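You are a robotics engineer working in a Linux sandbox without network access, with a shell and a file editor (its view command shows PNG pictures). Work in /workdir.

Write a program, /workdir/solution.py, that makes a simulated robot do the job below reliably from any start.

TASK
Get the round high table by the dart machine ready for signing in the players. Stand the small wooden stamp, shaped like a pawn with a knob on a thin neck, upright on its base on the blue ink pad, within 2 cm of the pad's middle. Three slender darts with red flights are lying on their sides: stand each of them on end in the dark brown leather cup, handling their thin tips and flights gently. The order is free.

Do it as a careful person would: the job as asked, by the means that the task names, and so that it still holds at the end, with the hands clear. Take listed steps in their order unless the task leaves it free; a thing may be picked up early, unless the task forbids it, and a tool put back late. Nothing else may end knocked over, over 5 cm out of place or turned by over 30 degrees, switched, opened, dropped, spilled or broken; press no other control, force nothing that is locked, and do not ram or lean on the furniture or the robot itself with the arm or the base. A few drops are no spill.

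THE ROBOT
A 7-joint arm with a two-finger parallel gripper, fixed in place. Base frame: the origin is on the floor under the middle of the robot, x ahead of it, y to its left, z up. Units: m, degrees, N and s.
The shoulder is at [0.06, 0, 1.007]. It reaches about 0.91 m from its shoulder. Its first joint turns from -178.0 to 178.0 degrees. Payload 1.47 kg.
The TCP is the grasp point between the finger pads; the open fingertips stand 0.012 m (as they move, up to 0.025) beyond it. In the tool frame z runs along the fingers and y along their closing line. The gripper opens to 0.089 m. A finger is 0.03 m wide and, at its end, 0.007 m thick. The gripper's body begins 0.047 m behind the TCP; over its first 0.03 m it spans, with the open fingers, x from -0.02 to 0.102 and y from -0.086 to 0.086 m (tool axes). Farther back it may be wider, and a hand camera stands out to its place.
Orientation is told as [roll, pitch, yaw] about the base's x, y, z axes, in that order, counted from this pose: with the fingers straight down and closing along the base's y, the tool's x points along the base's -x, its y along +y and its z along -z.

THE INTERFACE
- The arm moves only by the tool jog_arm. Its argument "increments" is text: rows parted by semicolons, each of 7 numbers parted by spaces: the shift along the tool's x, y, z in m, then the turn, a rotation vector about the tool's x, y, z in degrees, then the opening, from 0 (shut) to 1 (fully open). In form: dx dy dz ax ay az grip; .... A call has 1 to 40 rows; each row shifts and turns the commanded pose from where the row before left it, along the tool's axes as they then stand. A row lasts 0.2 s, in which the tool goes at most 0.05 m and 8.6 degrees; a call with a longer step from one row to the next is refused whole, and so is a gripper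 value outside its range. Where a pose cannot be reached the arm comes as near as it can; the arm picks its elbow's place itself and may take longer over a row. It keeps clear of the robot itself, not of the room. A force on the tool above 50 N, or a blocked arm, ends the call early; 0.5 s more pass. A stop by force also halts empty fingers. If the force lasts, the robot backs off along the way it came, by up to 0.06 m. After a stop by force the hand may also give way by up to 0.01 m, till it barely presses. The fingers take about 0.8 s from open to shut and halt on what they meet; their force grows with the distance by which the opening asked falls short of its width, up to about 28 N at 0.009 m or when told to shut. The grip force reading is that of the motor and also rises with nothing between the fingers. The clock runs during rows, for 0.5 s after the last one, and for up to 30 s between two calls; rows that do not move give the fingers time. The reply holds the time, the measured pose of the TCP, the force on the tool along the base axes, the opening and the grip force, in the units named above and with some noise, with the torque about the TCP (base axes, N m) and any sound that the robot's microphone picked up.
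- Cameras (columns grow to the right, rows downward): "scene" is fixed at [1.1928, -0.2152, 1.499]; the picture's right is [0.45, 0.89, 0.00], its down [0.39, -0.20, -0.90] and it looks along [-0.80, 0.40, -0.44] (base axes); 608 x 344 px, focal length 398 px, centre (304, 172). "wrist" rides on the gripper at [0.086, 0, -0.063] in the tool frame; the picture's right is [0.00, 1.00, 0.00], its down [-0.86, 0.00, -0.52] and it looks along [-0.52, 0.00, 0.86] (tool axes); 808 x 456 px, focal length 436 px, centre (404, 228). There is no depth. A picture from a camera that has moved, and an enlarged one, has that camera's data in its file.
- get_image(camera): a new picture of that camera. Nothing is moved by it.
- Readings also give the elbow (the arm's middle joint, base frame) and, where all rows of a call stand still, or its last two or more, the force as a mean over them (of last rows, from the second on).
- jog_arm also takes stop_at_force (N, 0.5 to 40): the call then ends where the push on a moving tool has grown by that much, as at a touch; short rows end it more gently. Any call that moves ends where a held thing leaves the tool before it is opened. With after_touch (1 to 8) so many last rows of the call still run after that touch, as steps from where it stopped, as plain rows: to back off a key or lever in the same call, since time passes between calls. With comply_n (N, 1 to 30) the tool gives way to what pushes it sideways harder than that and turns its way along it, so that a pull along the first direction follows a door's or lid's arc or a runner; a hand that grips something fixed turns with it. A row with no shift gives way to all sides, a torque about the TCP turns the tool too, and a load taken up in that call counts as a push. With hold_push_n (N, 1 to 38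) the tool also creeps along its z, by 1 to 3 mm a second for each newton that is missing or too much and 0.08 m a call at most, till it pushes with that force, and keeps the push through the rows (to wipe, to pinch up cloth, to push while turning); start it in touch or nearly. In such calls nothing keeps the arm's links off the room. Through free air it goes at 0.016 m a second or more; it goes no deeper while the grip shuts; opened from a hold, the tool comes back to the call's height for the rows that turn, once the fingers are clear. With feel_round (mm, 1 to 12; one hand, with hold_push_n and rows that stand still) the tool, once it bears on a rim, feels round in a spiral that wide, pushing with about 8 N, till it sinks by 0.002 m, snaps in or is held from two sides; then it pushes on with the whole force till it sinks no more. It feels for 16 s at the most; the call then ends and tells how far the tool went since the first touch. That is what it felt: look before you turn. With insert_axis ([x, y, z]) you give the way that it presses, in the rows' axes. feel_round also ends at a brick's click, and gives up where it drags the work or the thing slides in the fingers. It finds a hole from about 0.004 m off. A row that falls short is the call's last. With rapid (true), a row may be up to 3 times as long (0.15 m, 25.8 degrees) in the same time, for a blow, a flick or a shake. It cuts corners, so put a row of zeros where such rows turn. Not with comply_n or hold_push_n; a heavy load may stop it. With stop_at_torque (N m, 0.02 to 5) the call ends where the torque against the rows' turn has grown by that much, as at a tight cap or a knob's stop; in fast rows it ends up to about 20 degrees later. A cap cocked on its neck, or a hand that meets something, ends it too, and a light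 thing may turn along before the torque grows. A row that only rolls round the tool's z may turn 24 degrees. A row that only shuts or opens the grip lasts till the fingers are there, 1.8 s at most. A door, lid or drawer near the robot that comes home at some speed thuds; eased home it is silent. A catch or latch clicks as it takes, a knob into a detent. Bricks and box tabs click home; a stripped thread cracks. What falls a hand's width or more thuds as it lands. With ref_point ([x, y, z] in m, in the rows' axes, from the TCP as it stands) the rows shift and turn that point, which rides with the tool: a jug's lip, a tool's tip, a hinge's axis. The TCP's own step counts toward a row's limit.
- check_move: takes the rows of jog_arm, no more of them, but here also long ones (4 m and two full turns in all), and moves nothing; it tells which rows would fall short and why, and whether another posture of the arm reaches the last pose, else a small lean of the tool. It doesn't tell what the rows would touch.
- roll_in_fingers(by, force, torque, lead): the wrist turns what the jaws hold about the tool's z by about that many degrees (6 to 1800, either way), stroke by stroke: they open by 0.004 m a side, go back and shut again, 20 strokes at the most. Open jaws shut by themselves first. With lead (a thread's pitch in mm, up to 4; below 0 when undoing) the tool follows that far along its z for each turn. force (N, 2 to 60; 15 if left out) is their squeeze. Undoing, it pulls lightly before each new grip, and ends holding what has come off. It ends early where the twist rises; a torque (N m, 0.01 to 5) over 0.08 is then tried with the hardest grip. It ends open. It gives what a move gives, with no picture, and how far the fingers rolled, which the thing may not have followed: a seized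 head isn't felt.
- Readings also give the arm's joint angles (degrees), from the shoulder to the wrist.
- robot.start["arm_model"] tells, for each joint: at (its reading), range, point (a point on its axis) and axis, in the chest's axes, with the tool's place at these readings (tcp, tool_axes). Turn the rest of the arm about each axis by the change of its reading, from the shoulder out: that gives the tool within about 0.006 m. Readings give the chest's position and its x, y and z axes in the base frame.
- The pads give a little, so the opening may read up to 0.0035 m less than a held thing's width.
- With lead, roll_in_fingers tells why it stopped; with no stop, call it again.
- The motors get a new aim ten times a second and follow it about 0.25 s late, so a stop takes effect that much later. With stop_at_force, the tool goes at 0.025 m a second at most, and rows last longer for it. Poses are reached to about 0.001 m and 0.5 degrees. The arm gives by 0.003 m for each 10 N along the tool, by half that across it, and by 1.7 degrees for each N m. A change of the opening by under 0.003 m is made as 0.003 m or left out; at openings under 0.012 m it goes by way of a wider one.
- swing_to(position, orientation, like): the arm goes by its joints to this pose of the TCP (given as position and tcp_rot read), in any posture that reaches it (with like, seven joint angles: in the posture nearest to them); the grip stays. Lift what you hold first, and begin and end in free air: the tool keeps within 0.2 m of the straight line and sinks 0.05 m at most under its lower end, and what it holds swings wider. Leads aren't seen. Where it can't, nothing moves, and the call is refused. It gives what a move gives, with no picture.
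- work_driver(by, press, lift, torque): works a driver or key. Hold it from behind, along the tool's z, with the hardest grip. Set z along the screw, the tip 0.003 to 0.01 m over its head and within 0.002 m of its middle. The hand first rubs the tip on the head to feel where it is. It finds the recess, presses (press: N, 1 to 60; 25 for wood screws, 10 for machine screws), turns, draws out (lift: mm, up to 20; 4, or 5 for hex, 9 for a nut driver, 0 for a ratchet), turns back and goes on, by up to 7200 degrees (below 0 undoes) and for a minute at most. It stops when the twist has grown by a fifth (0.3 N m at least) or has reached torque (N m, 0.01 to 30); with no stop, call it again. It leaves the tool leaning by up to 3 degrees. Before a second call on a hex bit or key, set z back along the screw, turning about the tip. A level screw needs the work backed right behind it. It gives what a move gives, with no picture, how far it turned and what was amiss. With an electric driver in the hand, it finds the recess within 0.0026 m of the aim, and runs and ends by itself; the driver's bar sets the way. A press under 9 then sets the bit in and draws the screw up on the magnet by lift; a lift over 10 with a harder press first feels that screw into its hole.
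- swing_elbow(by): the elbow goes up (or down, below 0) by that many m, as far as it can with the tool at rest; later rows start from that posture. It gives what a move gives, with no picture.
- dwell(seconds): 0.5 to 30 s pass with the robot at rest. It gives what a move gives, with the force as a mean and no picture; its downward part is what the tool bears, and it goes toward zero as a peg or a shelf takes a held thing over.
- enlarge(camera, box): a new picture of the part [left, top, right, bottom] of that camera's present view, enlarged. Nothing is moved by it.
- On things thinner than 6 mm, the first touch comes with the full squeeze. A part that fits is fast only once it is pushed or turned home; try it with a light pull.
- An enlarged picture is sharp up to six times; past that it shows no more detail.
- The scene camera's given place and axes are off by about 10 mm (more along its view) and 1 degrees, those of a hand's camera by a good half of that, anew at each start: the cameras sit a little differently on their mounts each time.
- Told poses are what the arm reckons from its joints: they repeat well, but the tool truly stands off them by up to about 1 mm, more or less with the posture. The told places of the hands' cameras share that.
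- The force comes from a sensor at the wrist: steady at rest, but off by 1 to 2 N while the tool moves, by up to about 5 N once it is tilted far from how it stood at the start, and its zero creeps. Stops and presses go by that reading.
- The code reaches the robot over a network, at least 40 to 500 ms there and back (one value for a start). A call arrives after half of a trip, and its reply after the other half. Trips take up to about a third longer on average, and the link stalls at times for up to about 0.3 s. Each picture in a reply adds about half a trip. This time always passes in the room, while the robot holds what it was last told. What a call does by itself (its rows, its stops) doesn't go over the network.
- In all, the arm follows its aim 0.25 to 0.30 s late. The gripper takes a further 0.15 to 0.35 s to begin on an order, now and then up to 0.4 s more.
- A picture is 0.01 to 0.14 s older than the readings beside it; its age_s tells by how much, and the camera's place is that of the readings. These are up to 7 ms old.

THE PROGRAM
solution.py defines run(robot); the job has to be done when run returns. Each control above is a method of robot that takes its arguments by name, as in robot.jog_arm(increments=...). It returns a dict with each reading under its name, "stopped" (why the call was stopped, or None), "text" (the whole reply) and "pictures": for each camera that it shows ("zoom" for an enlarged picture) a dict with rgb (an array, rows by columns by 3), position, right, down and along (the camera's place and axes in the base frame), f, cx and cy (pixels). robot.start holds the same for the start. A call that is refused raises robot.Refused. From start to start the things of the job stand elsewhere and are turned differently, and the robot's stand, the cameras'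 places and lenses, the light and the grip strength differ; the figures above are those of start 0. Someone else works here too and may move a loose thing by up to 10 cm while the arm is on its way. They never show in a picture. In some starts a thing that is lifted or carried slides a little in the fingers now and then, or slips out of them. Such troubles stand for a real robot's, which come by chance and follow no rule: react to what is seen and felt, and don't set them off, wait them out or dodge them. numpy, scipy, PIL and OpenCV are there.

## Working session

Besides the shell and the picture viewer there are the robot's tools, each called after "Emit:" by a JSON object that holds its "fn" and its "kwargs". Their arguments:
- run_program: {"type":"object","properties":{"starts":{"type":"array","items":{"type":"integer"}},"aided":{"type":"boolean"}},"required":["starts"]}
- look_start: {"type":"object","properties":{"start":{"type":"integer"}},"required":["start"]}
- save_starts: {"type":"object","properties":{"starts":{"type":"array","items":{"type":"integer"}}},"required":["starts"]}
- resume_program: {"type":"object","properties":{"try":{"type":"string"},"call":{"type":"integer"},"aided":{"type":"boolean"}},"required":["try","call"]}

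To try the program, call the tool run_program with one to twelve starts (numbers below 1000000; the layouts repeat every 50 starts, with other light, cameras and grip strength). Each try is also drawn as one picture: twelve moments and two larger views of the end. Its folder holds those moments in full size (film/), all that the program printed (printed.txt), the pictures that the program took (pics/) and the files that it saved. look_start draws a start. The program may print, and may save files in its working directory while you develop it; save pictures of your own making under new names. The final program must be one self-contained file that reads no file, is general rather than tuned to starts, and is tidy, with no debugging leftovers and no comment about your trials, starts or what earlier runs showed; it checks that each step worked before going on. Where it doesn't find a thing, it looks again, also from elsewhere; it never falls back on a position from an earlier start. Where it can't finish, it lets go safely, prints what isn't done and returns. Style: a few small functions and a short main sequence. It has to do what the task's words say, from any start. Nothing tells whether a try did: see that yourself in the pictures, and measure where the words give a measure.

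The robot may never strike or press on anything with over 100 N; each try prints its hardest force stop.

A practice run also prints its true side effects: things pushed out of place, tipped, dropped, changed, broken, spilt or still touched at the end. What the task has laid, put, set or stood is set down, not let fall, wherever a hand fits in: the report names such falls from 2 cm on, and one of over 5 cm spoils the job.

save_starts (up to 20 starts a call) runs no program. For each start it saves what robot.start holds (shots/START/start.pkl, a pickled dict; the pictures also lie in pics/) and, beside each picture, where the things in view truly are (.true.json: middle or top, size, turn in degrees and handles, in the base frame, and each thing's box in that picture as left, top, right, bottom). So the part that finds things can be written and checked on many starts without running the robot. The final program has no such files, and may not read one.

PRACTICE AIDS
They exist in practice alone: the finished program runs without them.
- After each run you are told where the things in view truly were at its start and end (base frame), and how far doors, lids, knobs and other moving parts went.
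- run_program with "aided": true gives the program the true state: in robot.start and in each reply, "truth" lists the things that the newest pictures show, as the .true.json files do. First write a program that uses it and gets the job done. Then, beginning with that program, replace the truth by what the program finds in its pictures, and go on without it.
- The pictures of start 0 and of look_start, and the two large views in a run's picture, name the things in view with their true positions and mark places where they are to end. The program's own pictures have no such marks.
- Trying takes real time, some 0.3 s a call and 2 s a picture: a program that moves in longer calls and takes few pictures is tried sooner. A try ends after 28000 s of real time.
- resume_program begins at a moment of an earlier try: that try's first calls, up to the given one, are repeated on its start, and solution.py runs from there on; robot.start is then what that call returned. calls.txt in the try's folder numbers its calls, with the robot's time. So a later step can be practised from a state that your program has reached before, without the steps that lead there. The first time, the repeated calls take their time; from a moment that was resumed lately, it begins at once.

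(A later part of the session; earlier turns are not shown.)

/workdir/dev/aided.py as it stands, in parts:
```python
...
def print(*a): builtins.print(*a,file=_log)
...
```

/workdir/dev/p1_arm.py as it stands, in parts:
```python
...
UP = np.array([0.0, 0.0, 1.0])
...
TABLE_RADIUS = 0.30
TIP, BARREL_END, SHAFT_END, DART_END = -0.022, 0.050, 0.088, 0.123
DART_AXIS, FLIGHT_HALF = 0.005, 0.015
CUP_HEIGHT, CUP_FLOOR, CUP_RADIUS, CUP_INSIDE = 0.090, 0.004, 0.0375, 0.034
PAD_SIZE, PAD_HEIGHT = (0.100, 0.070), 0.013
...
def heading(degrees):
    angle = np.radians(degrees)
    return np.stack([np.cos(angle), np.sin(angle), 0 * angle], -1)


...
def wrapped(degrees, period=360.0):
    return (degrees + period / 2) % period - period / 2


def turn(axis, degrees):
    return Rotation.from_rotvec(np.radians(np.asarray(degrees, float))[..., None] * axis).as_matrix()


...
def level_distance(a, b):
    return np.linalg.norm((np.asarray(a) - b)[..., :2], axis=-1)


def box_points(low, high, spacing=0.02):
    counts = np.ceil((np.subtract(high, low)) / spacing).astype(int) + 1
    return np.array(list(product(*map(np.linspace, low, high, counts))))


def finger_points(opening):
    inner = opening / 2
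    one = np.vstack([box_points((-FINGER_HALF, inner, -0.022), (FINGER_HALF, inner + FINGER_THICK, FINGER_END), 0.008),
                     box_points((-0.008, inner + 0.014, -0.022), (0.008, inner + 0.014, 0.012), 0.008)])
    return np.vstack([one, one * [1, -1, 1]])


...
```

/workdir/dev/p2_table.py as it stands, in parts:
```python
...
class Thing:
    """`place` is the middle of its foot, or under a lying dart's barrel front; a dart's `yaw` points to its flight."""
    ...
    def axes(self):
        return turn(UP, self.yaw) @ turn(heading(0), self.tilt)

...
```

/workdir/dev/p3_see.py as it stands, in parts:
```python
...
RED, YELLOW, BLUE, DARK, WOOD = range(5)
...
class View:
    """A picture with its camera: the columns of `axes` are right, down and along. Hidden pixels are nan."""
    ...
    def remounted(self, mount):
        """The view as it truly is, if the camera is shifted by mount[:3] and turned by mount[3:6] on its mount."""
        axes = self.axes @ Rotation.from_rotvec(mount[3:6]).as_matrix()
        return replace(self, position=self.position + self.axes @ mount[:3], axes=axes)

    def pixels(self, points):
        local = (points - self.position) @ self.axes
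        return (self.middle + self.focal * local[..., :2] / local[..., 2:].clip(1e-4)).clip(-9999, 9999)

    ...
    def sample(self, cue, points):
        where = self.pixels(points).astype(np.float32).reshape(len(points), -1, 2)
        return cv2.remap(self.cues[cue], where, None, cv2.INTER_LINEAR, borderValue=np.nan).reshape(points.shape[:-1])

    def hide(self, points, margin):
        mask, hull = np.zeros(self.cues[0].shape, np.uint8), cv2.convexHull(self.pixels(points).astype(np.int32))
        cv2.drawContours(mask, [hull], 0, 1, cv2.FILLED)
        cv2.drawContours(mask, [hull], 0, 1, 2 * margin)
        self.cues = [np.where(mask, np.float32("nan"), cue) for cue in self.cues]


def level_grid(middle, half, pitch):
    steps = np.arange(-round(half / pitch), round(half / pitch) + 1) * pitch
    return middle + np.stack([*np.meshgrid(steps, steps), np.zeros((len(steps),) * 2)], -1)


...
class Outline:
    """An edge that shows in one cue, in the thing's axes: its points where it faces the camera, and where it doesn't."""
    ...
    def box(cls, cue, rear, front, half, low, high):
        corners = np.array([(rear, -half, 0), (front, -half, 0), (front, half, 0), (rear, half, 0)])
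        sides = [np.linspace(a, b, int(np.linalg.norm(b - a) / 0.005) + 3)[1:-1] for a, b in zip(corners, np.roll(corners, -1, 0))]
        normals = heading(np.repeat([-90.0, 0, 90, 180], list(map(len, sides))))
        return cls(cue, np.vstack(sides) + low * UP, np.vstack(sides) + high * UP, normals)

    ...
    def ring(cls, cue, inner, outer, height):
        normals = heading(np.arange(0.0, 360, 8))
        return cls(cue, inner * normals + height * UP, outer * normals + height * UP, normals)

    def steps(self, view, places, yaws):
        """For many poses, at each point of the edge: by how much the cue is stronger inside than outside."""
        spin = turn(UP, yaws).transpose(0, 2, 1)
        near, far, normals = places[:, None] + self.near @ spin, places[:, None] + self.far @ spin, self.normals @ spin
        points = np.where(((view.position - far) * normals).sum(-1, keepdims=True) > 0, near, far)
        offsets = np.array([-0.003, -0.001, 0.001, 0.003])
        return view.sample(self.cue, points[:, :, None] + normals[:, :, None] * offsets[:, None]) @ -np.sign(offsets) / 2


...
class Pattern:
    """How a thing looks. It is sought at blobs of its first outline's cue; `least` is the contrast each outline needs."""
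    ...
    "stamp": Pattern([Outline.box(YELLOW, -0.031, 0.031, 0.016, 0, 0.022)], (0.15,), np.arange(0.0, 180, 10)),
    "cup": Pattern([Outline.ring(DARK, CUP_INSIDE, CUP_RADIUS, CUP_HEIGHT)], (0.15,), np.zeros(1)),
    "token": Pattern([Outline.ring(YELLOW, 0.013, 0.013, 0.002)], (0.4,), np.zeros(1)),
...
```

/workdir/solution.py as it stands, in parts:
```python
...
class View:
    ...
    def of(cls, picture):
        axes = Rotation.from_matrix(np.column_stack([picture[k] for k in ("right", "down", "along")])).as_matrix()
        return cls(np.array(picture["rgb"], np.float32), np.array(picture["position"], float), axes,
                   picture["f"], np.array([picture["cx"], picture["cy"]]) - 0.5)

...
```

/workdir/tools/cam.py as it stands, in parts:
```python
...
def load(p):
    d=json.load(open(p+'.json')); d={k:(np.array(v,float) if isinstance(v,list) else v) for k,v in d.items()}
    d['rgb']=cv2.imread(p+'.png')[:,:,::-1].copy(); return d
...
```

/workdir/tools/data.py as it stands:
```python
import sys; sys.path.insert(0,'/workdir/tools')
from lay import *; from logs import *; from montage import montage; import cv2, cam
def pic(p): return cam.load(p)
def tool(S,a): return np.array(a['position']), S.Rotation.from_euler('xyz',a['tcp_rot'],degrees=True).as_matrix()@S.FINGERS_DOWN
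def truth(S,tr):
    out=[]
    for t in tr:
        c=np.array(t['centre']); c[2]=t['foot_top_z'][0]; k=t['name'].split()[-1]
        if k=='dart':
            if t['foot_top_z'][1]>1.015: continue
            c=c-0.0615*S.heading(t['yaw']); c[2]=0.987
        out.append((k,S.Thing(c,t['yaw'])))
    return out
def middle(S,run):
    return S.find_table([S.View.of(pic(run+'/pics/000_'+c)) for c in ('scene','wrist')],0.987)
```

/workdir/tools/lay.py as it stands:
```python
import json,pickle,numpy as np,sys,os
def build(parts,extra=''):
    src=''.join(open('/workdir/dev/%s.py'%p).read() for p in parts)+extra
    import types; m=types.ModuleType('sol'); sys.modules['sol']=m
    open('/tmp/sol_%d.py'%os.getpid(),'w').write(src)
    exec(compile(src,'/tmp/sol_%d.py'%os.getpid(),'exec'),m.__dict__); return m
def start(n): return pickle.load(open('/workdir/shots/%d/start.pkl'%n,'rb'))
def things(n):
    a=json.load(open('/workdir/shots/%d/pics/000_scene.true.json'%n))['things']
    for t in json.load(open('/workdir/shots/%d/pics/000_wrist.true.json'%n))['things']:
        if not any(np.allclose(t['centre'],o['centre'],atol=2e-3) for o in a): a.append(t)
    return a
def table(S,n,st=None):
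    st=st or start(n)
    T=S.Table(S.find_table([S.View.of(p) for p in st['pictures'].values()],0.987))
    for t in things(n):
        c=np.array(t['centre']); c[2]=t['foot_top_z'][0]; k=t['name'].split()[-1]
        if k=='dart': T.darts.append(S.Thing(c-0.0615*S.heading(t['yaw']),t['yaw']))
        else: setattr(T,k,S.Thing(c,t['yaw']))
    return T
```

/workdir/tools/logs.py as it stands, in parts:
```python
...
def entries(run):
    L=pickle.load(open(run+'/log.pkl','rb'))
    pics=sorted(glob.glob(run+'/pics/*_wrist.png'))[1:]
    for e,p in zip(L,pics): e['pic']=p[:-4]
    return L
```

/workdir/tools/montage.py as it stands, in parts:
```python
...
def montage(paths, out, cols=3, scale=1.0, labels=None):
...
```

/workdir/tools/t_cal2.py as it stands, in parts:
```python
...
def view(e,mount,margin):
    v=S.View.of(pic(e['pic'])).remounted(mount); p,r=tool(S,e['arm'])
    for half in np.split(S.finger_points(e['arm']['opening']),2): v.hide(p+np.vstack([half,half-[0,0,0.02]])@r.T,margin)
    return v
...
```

```bash
cd /workdir && python3 - <<'E'
s=open('dev/p3_see.py').read()
s=s.replace('''Pattern([Outline.ring(DARK, CUP_INSIDE, CUP_RADIUS, CUP_HEIGHT)], (0.15,)''','''Pattern([Outline.ring(DARK, CUP_INSIDE, r, CUP_HEIGHT) for r in (CUP_RADIUS, CUP_INSIDE)], (0.15,0.15)''')
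open('dev/p3_see.py','w').write(s)
E
cat > tools/t_stats.py <<'E'
import pickle,numpy as np,warnings,sys; warnings.simplefilter('ignore')
rows=pickle.load(open('/tmp/rows.pkl','rb'))
for name,pc,sh in (('dart',40,0.6),('pad',40,0.5),('stamp',55,0.8),('cup',40,0.6),('token',12,0.95)):
    if sys.argv[1:] and name not in sys.argv: continue
    for r in rows:
        if r['name']!=name: continue
        r['share']=min(np.isfinite(s).mean() for s in r['st']); r['mean']=min(np.nanmean(s) for s in r['st'])
        r['q']=min(np.nanpercentile(s,pc) for s in r['st']) if name!='cup' else np.nanpercentile(np.fmax(*r['st']),15)
    R=[r for r in rows if r['name']==name and r['share']>sh]
    lim=0.035 if name=='stamp' else 0.008
    good=[r for r in R if r['d']<0.008 and (name in('cup','token') or r['a']<20)]; bad=[r for r in R if r['d']>=lim]
    print(name,len(good),len(bad),'err',np.percentile([1000*r['d'] for r in good],[50,90,99]).round(1))
    for lab,G in (('good',good),('bad',bad),('worst',good)):
        G.sort(key=lambda r:-r['d'] if lab=='worst' else r['q']*(1 if lab=='good' else -1))
        for r in G[:6]: print('  ',lab,r['run'],r['tag'],'d%.0f a%.0f'%(1000*r['d'],r['a']),'q %.2f mean %.2f fill %.2f share %.2f r %.2f'%(r['q'],r['mean'],r['fill'],r['share'],r['r']),r['px'].astype(int),r['load'])
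E
export OMP_NUM_THREADS=1 OPENBLAS_NUM_THREADS=1; python3 tools/t_fit.py; python3 tools/t_stats.py
```

```text
dart 287 159 err [1.1 2.2 3.7]
   good start10 look27 d2 a2 q 0.00 mean 0.25 fill 1.00 share 0.77 r 0.12 [412 417] False
   good _start1 look20 d2 a6 q 0.00 mean 0.35 fill 0.99 share 0.92 r 0.26 [684 258] True
   good start10 look20 d1 a0 q 0.00 mean 0.38 fill 1.00 share 0.77 r 0.09 [380 278] False
   good _start1 look19 d4 a4 q 0.01 mean 0.38 fill 0.98 share 1.00 r 0.26 [656 250] True
   good start11 calib4 d1 a2 q 0.03 mean 0.26 fill 1.00 share 1.00 r 0.19 [530  46] False
   good _start0 look11 d3 a0 q 0.07 mean 0.28 fill 0.98 share 0.87 r 0.27 [438 234] True
   bad start10 survey33 d9000 a0 q 0.06 mean 0.06 fill 0.78 share 1.00 r 0.25 [608 231] False
   bad _start0 cup37 d221 a0 q 0.03 mean 0.06 fill 0.78 share 1.00 r 0.15 [456 190] False
   bad _start0 look28 d155 a48 q 0.03 mean 0.04 fill 0.18 share 0.73 r 0.13 [409  24] True
   bad _start8 stamp6 d184 a90 q 0.03 mean 0.04 fill 0.16 share 1.00 r 0.19 [725 317] False
   bad _start1 look9 d379 a165 q 0.02 mean 0.05 fill 0.18 share 1.00 r 0.28 [279 279] False
   bad _start0 look35 d225 a53 q 0.02 mean 0.04 fill 0.18 share 0.90 r 0.13 [377  28] True
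   worst _start1 look26 d5 a1 q 0.32 mean 0.30 fill 0.98 share 1.00 r 0.19 [259 271] True
   worst start10 look19 d4 a2 q 0.48 mean 0.58 fill 1.00 share 0.77 r 0.28 [387  12] False
   worst start10 look9 d4 a1 q 0.63 mean 0.61 fill 1.00 share 0.67 r 0.28 [420   8] False
   worst start32 calib4 d4 a0 q 0.71 mean 0.71 fill 1.00 share 0.63 r 0.27 [551 312] False
   worst _start1 look19 d4 a4 q 0.01 mean 0.38 fill 0.98 share 1.00 r 0.26 [656 250] True
   worst start21 calib3 d3 a1 q 0.48 mean 0.56 fill 1.00 share 1.00 r 0.21 [523 239] False
pad 110 4 err [1.4 2.5 5.7]
   good start37 calib4 d6 a1 q 0.36 mean 0.45 fill 0.93 share 0.61 r 0.14 [453 436] False
   good start10 cup23 d6 a1 q 0.42 mean 0.40 fill 0.30 share 1.00 r 0.20 [ 64 385] False
   good start17 survey0 d2 a0 q 0.44 mean 0.52 fill 1.00 share 1.00 r 0.09 [468 155] False
   good start11 stamp6 d0 a1 q 0.45 mean 0.49 fill 1.00 share 0.77 r 0.16 [282 298] False
   good start10 look28 d1 a0 q 0.46 mean 0.51 fill 0.21 share 0.72 r 0.20 [221 318] False
   good start10 cup32 d5 a0 q 0.46 mean 0.47 fill 0.30 share 0.84 r 0.21 [ 63 383] False
   bad start31 calib2 d411 a43 q 0.00 mean 0.08 fill 0.20 share 1.00 r 0.33 [ 88 206] False
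   bad _start1 look19 d77 a3 q 0.00 mean 0.11 fill 0.08 share 0.94 r 0.06 [635  63] True
   bad start10 look29 d41 a1 q 0.00 mean 0.24 fill 0.34 share 0.75 r 0.16 [130 347] False
   bad start32 look25 d60 a88 q 0.00 mean 0.15 fill 0.25 share 1.00 r 0.13 [ 67 158] True
   worst start10 cup23 d6 a1 q 0.42 mean 0.40 fill 0.30 share 1.00 r 0.20 [ 64 385] False
   worst start37 calib4 d6 a1 q 0.36 mean 0.45 fill 0.93 share 0.61 r 0.14 [453 436] False
   worst start10 cup32 d5 a0 q 0.46 mean 0.47 fill 0.30 share 0.84 r 0.21 [ 63 383] False
   worst start21 survey0 d4 a0 q 0.71 mean 0.75 fill 1.00 share 1.00 r 0.20 [204  64] False
   worst start21 stamp6 d3 a1 q 0.70 mean 0.70 fill 1.00 share 0.53 r 0.20 [284  10] False
   worst _start1 look22 d3 a0 q 0.53 mean 0.46 fill 0.39 share 1.00 r 0.08 [ 81 120] False
stamp 84 1567 err [1.4 3.2 6.1]
   good start32 look23 d0 a0 q 0.15 mean 0.24 fill 0.76 share 1.00 r 0.19 [573  95] False
   good _start0 look28 d5 a12 q 0.15 mean 0.19 fill 0.48 share 1.00 r 0.16 [533 234] True
   good _start1 look22 d7 a12 q 0.21 mean 0.20 fill 0.49 share 1.00 r 0.09 [54 94] False
   good start10 look31 d1 a2 q 0.26 mean 0.29 fill 0.63 share 1.00 r 0.21 [663 211] True
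   good start10 look30 d1 a2 q 0.29 mean 0.32 fill 0.64 share 1.00 r 0.21 [639 196] True
   good start10 look22 d2 a1 q 0.30 mean 0.31 fill 0.66 share 1.00 r 0.21 [634 240] True
   bad start10 look30 d37 a1 q 0.69 mean 0.51 fill 0.54 share 1.00 r 0.22 [640 199] True
   bad start10 look22 d37 a0 q 0.65 mean 0.54 fill 0.58 share 1.00 r 0.22 [634 244] True
   bad start10 look21 d36 a0 q 0.64 mean 0.50 fill 0.59 share 1.00 r 0.22 [606 240] True
   bad start10 look31 d39 a0 q 0.62 mean 0.52 fill 0.54 share 1.00 r 0.22 [663 214] True
   bad start10 look20 d329 a44 q 0.44 mean 0.39 fill 0.26 share 1.00 r 0.16 [447  73] False
   bad start10 look19 d328 a44 q 0.44 mean 0.40 fill 0.32 share 1.00 r 0.16 [391 134] False
   worst _start1 look22 d7 a12 q 0.21 mean 0.20 fill 0.49 share 1.00 r 0.09 [54 94] False
   worst start32 survey28 d6 a3 q 0.50 mean 0.30 fill 0.58 share 1.00 r 0.19 [591 183] False
   worst _start0 look28 d5 a12 q 0.15 mean 0.19 fill 0.48 share 1.00 r 0.16 [533 234] True
   worst _start0 survey19 d4 a0 q 0.41 mean 0.29 fill 0.48 share 1.00 r 0.16 [213 354] False
   worst _start0 survey23 d4 a0 q 0.53 mean 0.33 fill 0.48 share 1.00 r 0.16 [212 353] False
   worst start10 survey15 d4 a2 q 0.61 mean 0.42 fill 0.53 share 1.00 r 0.21 [292 276] False
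cup 72 126 err [1.5 2.9 4.3]
   good start21 cup5 d3 a42 q 0.01 mean 0.26 fill 0.85 share 1.00 r 0.24 [398 242] False
   good _start6 cup5 d1 a13 q 0.01 mean 0.30 fill 0.87 share 1.00 r 0.23 [396 234] False
   good start14 cup5 d0 a56 q 0.05 mean 0.35 fill 0.88 share 1.00 r 0.18 [404 230] False
   good start10 look21 d1 a60 q 0.06 mean 0.46 fill 0.79 share 0.82 r 0.24 [410 124] True
   good start31 cup5 d3 a65 q 0.06 mean 0.34 fill 0.88 share 1.00 r 0.23 [412 220] False
   good start28 cup5 d1 a71 q 0.06 mean 0.34 fill 0.85 share 1.00 r 0.19 [411 211] False
   bad _start1 look31 d226 a56 q 0.08 mean 0.15 fill 0.30 share 0.62 r 0.02 [ 38 272] False
   bad start37 calib3 d188 a40 q 0.06 mean 0.09 fill 0.28 share 0.73 r 0.09 [158 274] False
   bad start10 pad8 d284 a60 q 0.05 mean 0.06 fill 0.32 share 1.00 r 0.20 [425 234] False
   bad start10 cup23 d208 a54 q 0.04 mean 0.10 fill 0.27 share 1.00 r 0.17 [ 81 371] False
   bad _start6 survey0 d253 a10 q 0.03 mean 0.08 fill 0.27 share 1.00 r 0.07 [333 118] False
   bad start10 cup32 d208 a54 q 0.03 mean 0.09 fill 0.27 share 1.00 r 0.17 [ 80 369] False
   worst _start0 survey18 d6 a34 q 0.37 mean 0.20 fill 0.95 share 0.64 r 0.15 [442 245] False
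   worst _start0 survey22 d4 a32 q 0.36 mean 0.18 fill 0.96 share 0.73 r 0.15 [443 242] False
   worst start32 cup20 d4 a0 q 0.38 mean 0.36 fill 0.98 share 0.64 r 0.18 [409 222] False
   worst start32 cup27 d3 a2 q 0.37 mean 0.39 fill 0.99 share 0.62 r 0.18 [410 223] False
   worst _start0 survey0 d3 a35 q 0.25 mean 0.19 fill 0.95 share 1.00 r 0.15 [443 243] False
   worst _start8 cup5 d3 a6 q 0.15 mean 0.17 fill 0.90 share 1.00 r 0.23 [413 228] False
token 69 1036 err [1. 2. 3.]
   good start11 survey1 d0 a69 q 0.09 mean 0.45 fill 1.00 share 1.00 r 0.21 [225 247] False
   good _start6 survey1 d3 a67 q 0.16 mean 0.60 fill 1.00 share 1.00 r 0.22 [270 184] False
   good start21 survey1 d3 a70 q 0.22 mean 0.58 fill 1.00 share 1.00 r 0.20 [311 189] False
   good start26 calib4 d1 a77 q 0.26 mean 0.58 fill 1.00 share 1.00 r 0.23 [331 418] False
   good start26 survey1 d2 a70 q 0.26 mean 0.53 fill 1.00 share 1.00 r 0.23 [215 212] False
   good _start1 calib4 d0 a22 q 0.26 mean 0.72 fill 0.98 share 1.00 r 0.20 [357 409] False
   bad _start8 cup5 d191 a69 q 0.28 mean 0.54 fill 0.92 share 1.00 r 0.09 [ 58 136] False
   bad _start0 survey18 d84 a72 q 0.15 mean 0.48 fill 0.89 share 1.00 r 0.16 [235  51] False
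   bad start31 calib2 d185 a75 q 0.14 mean 0.35 fill 0.89 share 1.00 r 0.10 [479 142] False
   bad start31 survey0 d185 a74 q 0.12 mean 0.32 fill 0.89 share 1.00 r 0.10 [462 173] False
   bad start32 look23 d154 a76 q 0.10 mean 0.19 fill 0.34 share 1.00 r 0.26 [611  36] False
   bad _start0 survey22 d85 a72 q 0.10 mean 0.52 fill 0.88 share 1.00 r 0.17 [235  52] False
   worst start21 survey1 d3 a70 q 0.22 mean 0.58 fill 1.00 share 1.00 r 0.20 [311 189] False
   worst _start6 survey1 d3 a67 q 0.16 mean 0.60 fill 1.00 share 1.00 r 0.22 [270 184] False
   worst start10 survey34 d2 a72 q 0.53 mean 0.72 fill 1.00 share 1.00 r 0.14 [310 260] False
   worst _start0 look7 d2 a69 q 0.83 mean 0.92 fill 1.00 share 1.00 r 0.11 [525  48] True
   worst _start0 survey38 d2 a71 q 0.34 mean 0.58 fill 1.00 share 1.00 r 0.11 [310  16] False
   worst _start0 survey22 d2 a73 q 0.36 mean 0.62 fill 1.00 share 1.00 r 0.11 [310  16] False
```

```bash
cd /workdir && cat > tools/t_cup.py <<'E'
import sys,time; sys.path.insert(0,'/workdir/tools')
from data import *
import glob,pickle,warnings; warnings.simplefilter('ignore')
from itertools import product
S=build(['p1_arm','p2_table','p3_see'])
M=pickle.load(open('/tmp/truemounts.pkl','rb'))
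cases=[]
for run in sorted(M):
    L=entries(run); mount,h=M[run]
    for n,e in enumerate(L):
        for k,t in truth(S,e['reading']['truth']):
            if k!='cup': continue
            v=S.View.of(pic(e['pic'])).remounted(mount); p,r=tool(S,e['arm'])
            for half in np.split(S.finger_points(e['arm']['opening']),2): v.hide(p+np.vstack([half,half-[0,0,0.02]])@r.T,12)
            if e['load'] is not None: v.hide(p+(e['load'][:,None]+S.box_points([-.006]*3,[.006]*3)).reshape(-1,3)@r.T,12)
            v.cues=[None,None,None,v.cues[3]]
            if np.isfinite(S.PATTERNS['cup'].outlines[0].steps(v,t.place[None],np.zeros(1))).mean()>0.55: cases.append((run[-2:]+e['tag']+str(n),v,t))
N=S.heading(np.arange(0,360,8.))
def steps(v,places,r,z,offs,clip):
    P=places[:,None,None]+z*S.UP+N[:,None]*(r+offs)[:,None]
    return v.sample(3,P).clip(0,clip)@-np.sign(offs)/(len(offs)/2)
def near(v,places): return ((v.position-places[:,None]-0.0375*N)*N).sum(-1)>0
W=np.array([-.003,-.001,.001,.003]); F=np.array([-.0012,.0012])
def comp(s,k): return np.nan_to_num(np.tanh(s/k)).mean(1)
variants={}
for nm,offs in (('W',W),('F',F)):
  for k in (9,0.3,0.12):
    variants['both%s%.2f'%(nm,k)]=lambda v,p,offs=offs,k=k: comp(steps(v,p,.0375,.09,offs,1),k)+comp(steps(v,p,.034,.09,offs,1),k)
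    variants['outer%s%.2f'%(nm,k)]=lambda v,p,offs=offs,k=k: comp(steps(v,p,.0375,.09,offs,1),k)
    variants['mixed%s%.2f'%(nm,k)]=lambda v,p,offs=offs,k=k: comp(np.where(near(v,p),steps(v,p,.034,.09,offs,1),steps(v,p,.0375,.09,offs,1)),k)
    variants['mix2%s%.2f'%(nm,k)]=lambda v,p,offs=offs,k=k: comp(np.where(near(v,p),steps(v,p,.034,.09,offs,1),steps(v,p,.0375,.09,offs,1)),k)+comp(steps(v,p,.034,.09,offs,1),k)
G=np.array([(x,y,0) for x,y in product(np.arange(-.008,.0081,.0005),repeat=2)])
print(len(cases))
for nm,f in variants.items():
    E=np.array([1000*np.linalg.norm(G[f(v,t.place+G).argmax()]) for _,v,t in cases]); top=np.array(['cup' in c[0] for c in cases]); 
    print(nm.ljust(14),np.percentile(E,[50,90,100]).round(1),'top',np.percentile(E[top],[50,90,100]).round(1),[cases[i][0] for i in np.argsort(-E)[:3]])
# radial profile
for kind in ('cup',):
    rr=np.arange(.028,.046,.001); prof=np.array([np.nanmean(v.sample(3,t.place+.09*S.UP+N[:,None]*rr[:,None]),0) for nme,v,t in cases if kind in nme]); print(np.c_[rr*1000,np.nanmean(prof,0)].round(2).T)
E
python3 tools/t_cup.py
```

```text
76
bothW9.00      [1.3 4.3 5.5] top [1.1 3.1 4.7] ['32look26', '32look19', '32look25']
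outerW9.00     [2.5 5.6 6.5] top [2.2 4.3 6. ] ['32look12', '32look11', 't8survey0']
mixedW9.00     [2.  3.3 6. ] top [2.2 4.3 6. ] ['32cup27', '32cup20', '31cup5']
mix2W9.00      [1.5 2.6 5. ] top [1.1 3.1 4.7] ['t0survey18', '32cup13', '32cup20']
bothW0.30      [1.5 4.5 5.5] top [1.1 3.9 4.7] ['32look19', '32look18', '32cup13']
outerW0.30     [2.7 5.6 6.3] top [2.8 4.9 6. ] ['t8survey0', '32look26', '32cup20']
mixedW0.30     [2.  3.6 6. ] top [2.8 4.9 6. ] ['32cup20', '10cup23', '31cup5']
mix2W0.30      [1.5 2.8 4.7] top [1.1 3.9 4.7] ['32cup13', 't0survey18', '32cup20']
bothW0.12      [1.8 4.6 6. ] top [2.1 5.5 6. ] ['t8cup5', '14cup5', 't0cup13']
outerW0.12     [2.8 5.1 8.7] top [2.8 4.9 6.5] ['28survey0', '32cup20', '32look18']
mixedW0.12     [2.1 4.1 6.5] top [2.8 4.9 6.5] ['32cup20', '10cup23', '31cup5']
mix2W0.12      [1.8 4.4 6. ] top [2.1 5.5 6. ] ['t8cup5', '14cup5', 't0cup13']
bothF9.00      [1.5 2.5 4.3] top [1.1 2.1 3.2] ['10look22', '10look30', '10look31']
outerF9.00     [2.1 5.  6.7] top [1.6 2.9 5. ] ['32look12', '32look11', '32look19']
mixedF9.00     [1.6 2.6 5. ] top [1.6 2.9 5. ] ['32cup27', '21cup5', '32look12']
mix2F9.00      [1.5 2.2 3.2] top [1.1 2.1 3.2] ['21cup5', '31cup5', 't0look11']
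bothF0.30      [1.4 2.4 5. ] top [1.1 2.  3.2] ['t6survey0', '21cup5', '10look5']
outerF0.30     [2.1 4.7 6.8] top [1.6 2.8 4.5] ['32look11', 't8survey0', '32look18']
mixedF0.30     [1.6 2.6 4.5] top [1.6 2.8 4.5] ['32cup27', 't6survey0', '21cup5']
mix2F0.30      [1.1 2.1 3.2] top [1.1 2.  3.2] ['21cup5', '32look12', '32look11']
bothF0.12      [1.4 2.2 6. ] top [1.1 2.  3.2] ['32look26', 't6survey0', '21cup5']
outerF0.12     [2.  4.9 6.5] top [1.6 2.8 4.5] ['32look18', '32look19', 't8survey0']
mixedF0.12     [1.6 2.5 4.5] top [1.6 2.8 4.5] ['32cup27', '21survey0', 't6survey0']
mix2F0.12      [1.1 1.9 3.2] top [1.1 2.  3.2] ['21cup5', '32look12', '31cup5']
[[28.   29.   30.   31.   32.   33.   34.   35.   36.   37.   38.   39.
  40.   41.   42.   43.   44.   45.  ]
 [ 0.9   0.86  0.82  0.77  0.72  0.67  0.58  0.45  0.36  0.27  0.18  0.14
   0.13  0.12  0.12  0.11  0.11  0.11]]
```

```bash
cd /workdir && cat > tools/t_draw4.py <<'E'
import sys,time; sys.path.insert(0,'/workdir/tools')
from data import *
import glob,pickle
S=build(['p1_arm','p2_table','p3_see'])
M=pickle.load(open('/tmp/truemounts.pkl','rb'))
crops=[];labs=[]
want=['21cup5','31cup5','32look12','t8cup5','14cup5','t0cup13','32cup20','t6survey0','10look22','t0look11','t1cup21','17cup5']
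for run in sorted(M):
    L=entries(run); mount,h=M[run]
    for n,e in enumerate(L):
        if run[-2:]+e['tag']+str(n) not in want: continue
        v=S.View.of(pic(e['pic'])).remounted(mount); im=cv2.imread(e['pic']+'.png')
        for k,t in truth(S,e['reading']['truth']):
            if k!='cup': continue
            s,w=np.meshgrid(np.arange(-0.05,0.05,0.00025),np.arange(-0.05,0.05,0.00025))
            P=t.place+s[...,None]*S.heading(0)+w[...,None]*S.heading(-90)+0.09*S.UP
            m=v.pixels(P).astype(np.float32)
            cr=(255*(cv2.remap(im,m,None,cv2.INTER_CUBIC)/255.)**0.5).astype(np.uint8)
            for r in (.034,.0375):
              for p in r*S.heading(np.arange(0,360,15.)): cv2.circle(cr,(int((p[0]+.05)/.00025),int((p[1]+.05)/.00025)),1,(255,255,0),-1)
            crops.append(cr); labs.append(run[-2:]+e['tag'][:3]+str(n))
montage(crops,'/tmp/m.png',4,1.0,labs)
E
python3 tools/t_draw4.py
```

```text
(no output)
```

View /tmp/m.png

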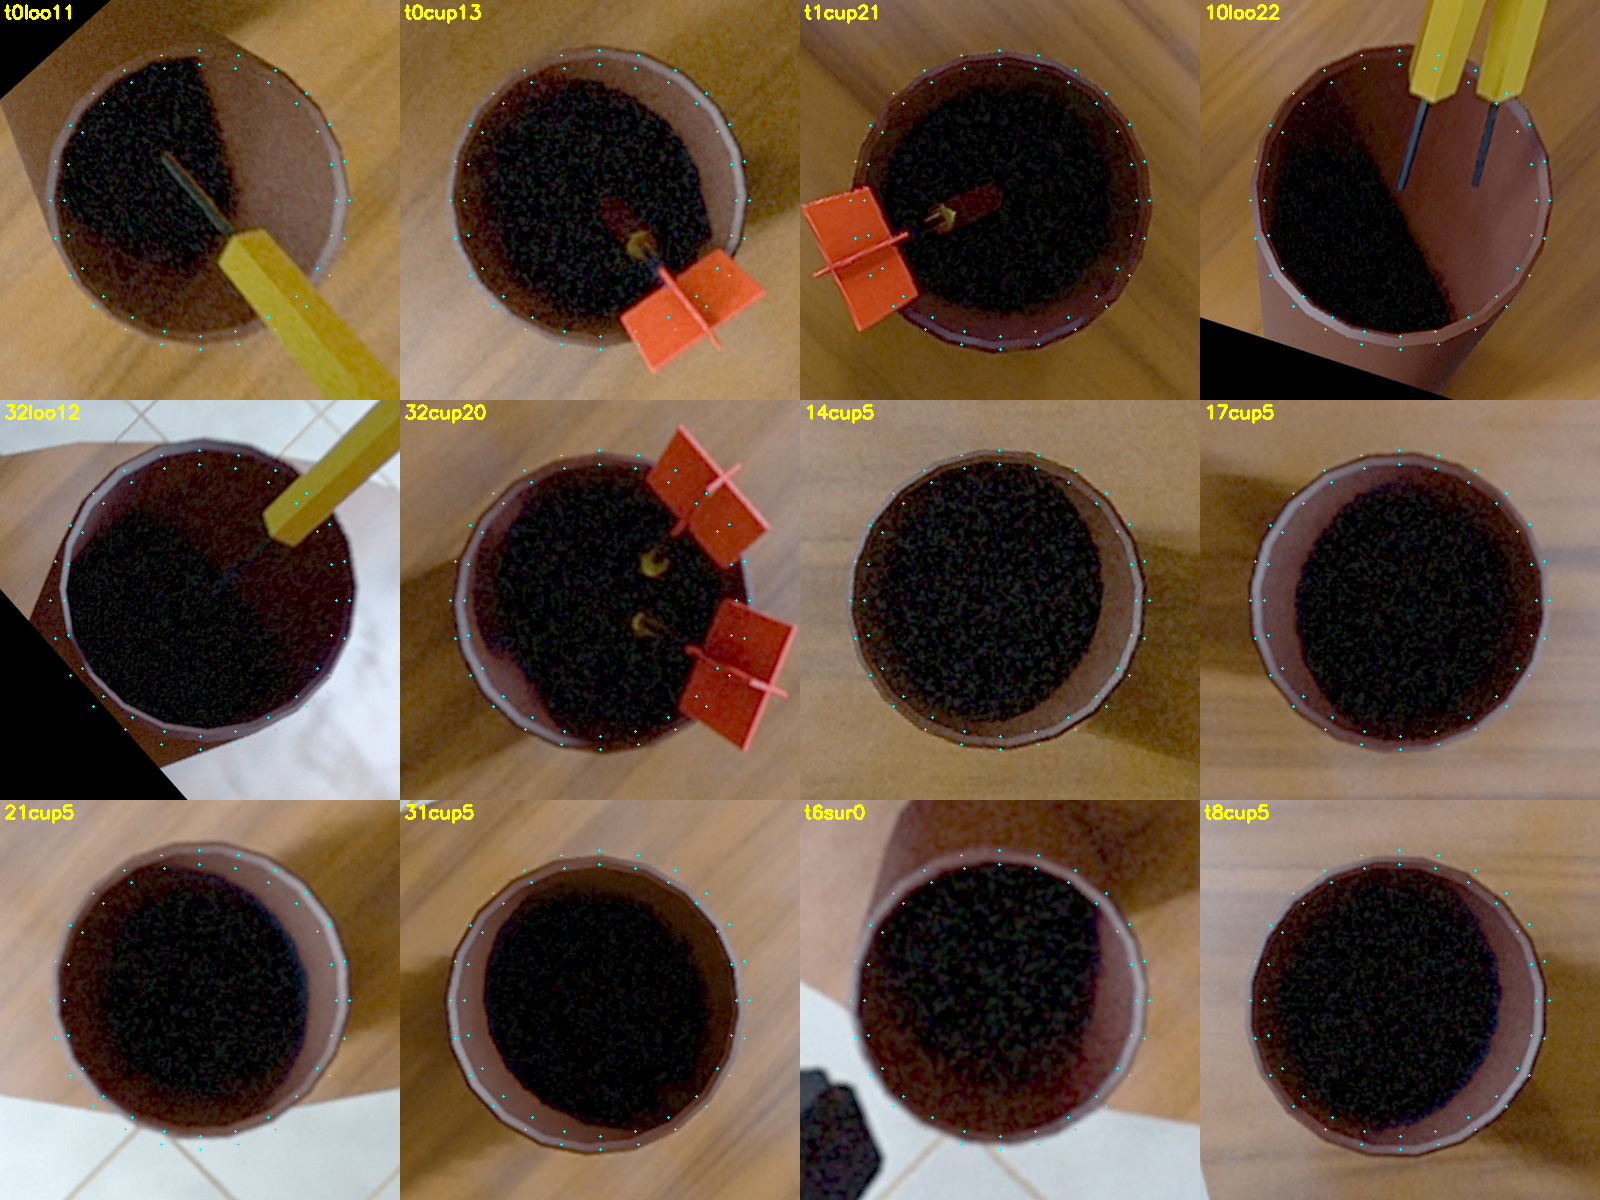

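```bash
cd /workdir && python3 - <<'E'
s=open('dev/p3_see.py').read()
a=s.index('    def steps(self')
s=s[:a]+'''    def steps(self, view, places, yaws, width=0.003):
        """For many poses, at each point of the edge: by how much the cue is stronger inside than outside."""
        spin = turn(UP, yaws).transpose(0, 2, 1)
        near, far, normals = places[:, None] + self.near @ spin, places[:, None] + self.far @ spin, self.normals @ spin
        points = np.where(((view.position - far) * normals).sum(-1, keepdims=True) > 0, near, far)
        offsets = np.linspace(-width, width, 4)
        return view.sample(self.cue, points[:, :, None] + normals[:, :, None] * offsets[:, None]) @ -np.sign(offsets) / 2

    def inside(self):
        centre = self.far.mean(0)
        return np.vstack([centre + share * (self.far - centre) for share in (0.45, 0.8)])


@dataclass
class Pattern:
    """How a thing looks. Each outline needs this much of it in sight, contrast at its edge and strength inside."""
    outlines: list
    yaws: np.ndarray
    in_sight: float
    contrast: float
    strength: float

    @property
    def centre(self):
        return self.outlines[0].far.mean(0)

    def blobs(self, view, middle):
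        """Places over the table where the first cue is strongest over about its outline's area."""
        grid = level_grid(middle + self.centre[2] * UP, TABLE_RADIUS + 0.02, 0.003)
        width = np.ptp(self.outlines[0].far[:, 1])
        strength = cv2.GaussianBlur(np.nan_to_num(view.sample(self.outlines[0].cue, grid)), (0, 0), width / 0.009)
        peaks = (strength == ndimage.maximum_filter(strength, int(width / 0.003))) & (strength > 0.15)
        peaks &= level_distance(grid, middle) < TABLE_RADIUS + 0.01
        return grid[peaks][np.argsort(-strength[peaks])[:6]]

    def fit(self, view, blob):
        """The thing near a blob whose pose suits the picture best; None if it doesn't suit."""
        span = np.ptp(self.outlines[0].far[:, 0]) / 3
        shifts = np.linspace(-span, span, 2 * int(span / 0.0045) + 1)
        poses = np.array(list(product(shifts, shifts, self.yaws)))
        for size in (1, 1, 1, 0.5, 0.5, 0.25, 0.25, 0.12, 0.06):
            places = blob + poses * [1, 1, 0] - turn(UP, poses[:, 2]) @ self.centre
            steps = [outline.steps(view, places, poses[:, 2], 0.003 if size > 0.5 else 0.0016) for outline in self.outlines]
            best = sum(np.nan_to_num(each).mean(1) for each in steps).argmax()
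            thing = Thing(places[best], poses[best, 2])
            poses = poses[best] + size * np.array(list(product((0, -0.002, 0.002), (0, -0.002, 0.002), (0, -2, 2))))
        return thing if self.suits(view, thing) else None

    def suits(self, view, thing):
        for outline in self.outlines:
            steps = outline.steps(view, thing.place[None], np.array([thing.yaw]))
            inside = view.sample(outline.cue, thing.place + outline.inside() @ thing.axes.T)
            steps, inside = steps[np.isfinite(steps)], inside[np.isfinite(inside)]
            if (len(steps) < self.in_sight * len(outline.far) or steps.mean() < self.contrast
                    or inside.sum() <= self.strength * len(inside)):
                return False
        return True


FLIGHT = Outline.box(RED, SHAFT_END, DART_END, FLIGHT_HALF, DART_AXIS, DART_AXIS)
BARREL = Outline.box(YELLOW, 0, BARREL_END, 0.0045, DART_AXIS, DART_AXIS)
RIM = [Outline.ring(DARK, CUP_INSIDE, far_side, CUP_HEIGHT) for far_side in (CUP_RADIUS - 0.0005, CUP_INSIDE)]
PATTERNS = {
    "cup": Pattern(RIM, np.zeros(1), 0.55, 0.12, 0.65),
    "dart": Pattern([FLIGHT, BARREL], np.arange(0.0, 360, 4), 0.6, 0.2, 0.45),
    "pad": Pattern([Outline.box(BLUE, -0.045, 0.045, 0.030, PAD_HEIGHT, PAD_HEIGHT)], np.arange(0.0, 180, 9), 0.5, 0.28, 0.15),
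    "stamp": Pattern([Outline.box(YELLOW, -0.031, 0.031, 0.016, 0, 0.022)], np.arange(0.0, 180, 10), 0.8, 0.2, 0.4),
    "token": Pattern([Outline.ring(YELLOW, 0.013, 0.013, 0.002)], np.zeros(1), 0.95, 0.4, 0.94),
}
'''
open('dev/p3_see.py','w').write(s)
E
cat > tools/t_fit.py <<'E'
import sys,time; sys.path.insert(0,'/workdir/tools')
from data import *
import glob,pickle
from multiprocessing import Pool
S=build(['p1_arm','p2_table','p3_see'])
M=pickle.load(open('/tmp/truemounts.pkl','rb'))
def one(run):
    rows=[]
    L=entries(run); mid=middle(S,run); mount,h=M[run]
    for n,e in enumerate(L):
        allt=truth(S,e['reading']['truth'])
        near=[x for o in L[max(0,n-3):n+3] for x in truth(S,o['reading']['truth'])]
        v=S.View.of(pic(e['pic'])).remounted(mount); p,r=tool(S,e['arm'])
        for half in np.split(S.finger_points(e['arm']['opening']),2): v.hide(p+np.vstack([half,half-[0,0,0.02]])@r.T,12)
        if e['load'] is not None: v.hide(p+(e['load'][:,None]+S.box_points([-.006]*3,[.006]*3)).reshape(-1,3)@r.T,12)
        for name,pat in S.PATTERNS.items():
            found=[]
            onpad=any(k=='stamp' and t.place[2]>0.995 for k,t in allt)
            for b in pat.blobs(v,mid+0.013*S.UP*(name=='stamp' and onpad)):
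                th=pat.fit(v,b)
                if th is None: continue
                c=th.place+th.axes@pat.centre; found.append(c)
                ds=[(np.linalg.norm(c-t.place-t.axes@pat.centre),abs(S.wrapped(th.yaw-t.yaw,360 if k=='dart' else 180))) for k,t in allt+near if k==name]
                d,a=min(ds) if ds else (9,0)
                rows.append(dict(name=name,run=run[-7:],tag=e['tag']+str(n),d=d,a=a,pic=e['pic'],px=v.pixels(c),load=e['load'] is not None))
            for k,t in allt:
                c=t.place+t.axes@pat.centre
                if k==name and not any(np.linalg.norm(c-f)<0.02 for f in found) and min(np.isfinite(o.steps(v,t.place[None],np.array([t.yaw]))).mean() for o in pat.outlines)>max(0.7,pat.in_sight):
                    rows.append(dict(name=name,run=run[-7:],tag=e['tag']+str(n),d=-1,a=0,pic=e['pic'],px=v.pixels(c),load=e['load'] is not None))
    return rows
cv2.setNumThreads(1)
with Pool(2) as P: rows=sum(P.map(one,sorted(M)),[])
crops=[];labs=[]
for name in S.PATTERNS:
    R=[r for r in rows if r['name']==name]; d=np.array([r['d'] for r in R])
    print(name,len(R),'missed',(d<0).sum(),'false',(d>0.012).sum(),np.percentile(1000*d[(d>=0)&(d<=.012)],[50,90,99]).round(1))
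    for r in R:
        if r['d']<0 or r['d']>0.005:
            im=cv2.imread(r['pic']+'.png'); crops.append(cv2.getRectSubPix(im,(200,170),tuple(map(float,r['px'])))); labs.append('%s%s %s %d'%(r['run'][-2:],r['tag'][:1]+r['tag'][-2:],name[:2],max(-1,1000*r['d'])))
montage(crops[:64],'/tmp/m.png',8,1.0,labs)
E
export OMP_NUM_THREADS=1 OPENBLAS_NUM_THREADS=1; time python3 tools/t_fit.py
```

```text
cup 82 missed 0 false 7 [1.5 2.8 3.9]
dart 294 missed 2 false 0 [1.1 2.9 4.5]
pad 110 missed 0 false 0 [1.3 2.3 6.1]
stamp 181 missed 7 false 90 [1.6 4.1 7.9]
token 71 missed 0 false 5 [1.  2.  2.9]
real	0m40.017s
user	1m10.752s
sys	0m2.139s
```

View /tmp/m.png

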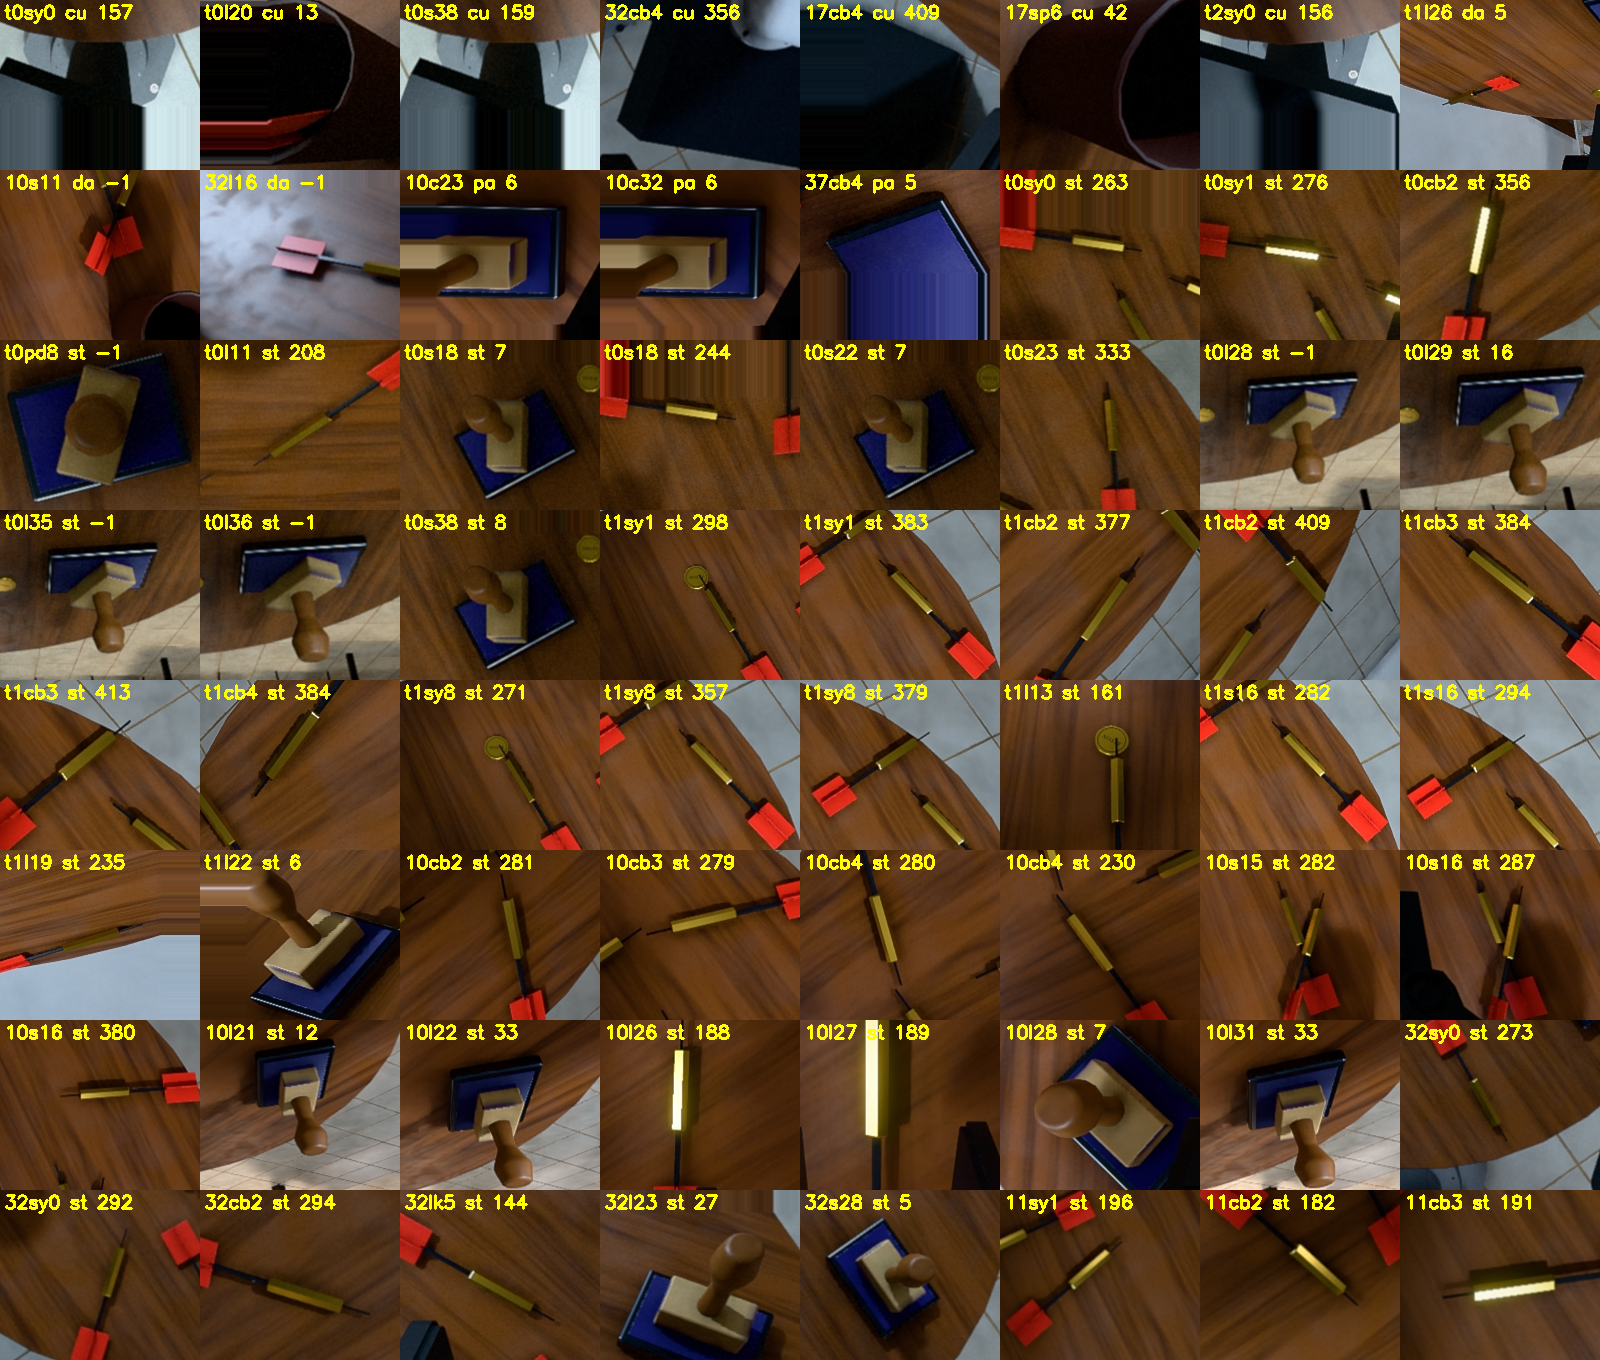

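```bash
cd /workdir && python3 - <<'E'
import sys; sys.path.insert(0,'tools')
from data import *
import pickle
S=build(['p1_arm','p2_table','p3_see'])
M=pickle.load(open('/tmp/truemounts.pkl','rb'))
ims=[]
for run,n in (('runs/007_start0',8),('runs/007_start0',7),('runs/007_start32',16),('runs/007_start10',7)):
    e=entries(run)[n]; v=S.View.of(pic(e['pic'])).remounted(M[run][0])
    p,r=tool(S,e['arm'])
    for half in np.split(S.finger_points(e['arm']['opening']),2): v.hide(p+np.vstack([half,half-[0,0,0.02]])@r.T,12)
    if e['load'] is not None: v.hide(p+(e['load'][:,None]+S.box_points([-.006]*3,[.006]*3)).reshape(-1,3)@r.T,12)
    ims+=[cv2.imread(e['pic']+'.png'),(np.nan_to_num(np.dstack([v.cues[2],v.cues[1],v.cues[0]]),nan=0.3)*255).astype(np.uint8)]
montage(ims,'/tmp/m.png',2,0.9)
E
grep -n "swi" runs/007_start0/log.txt | head -30 | cut -c1-150
```

```text
grep: runs/007_start0/log.txt: No such file or directory
```

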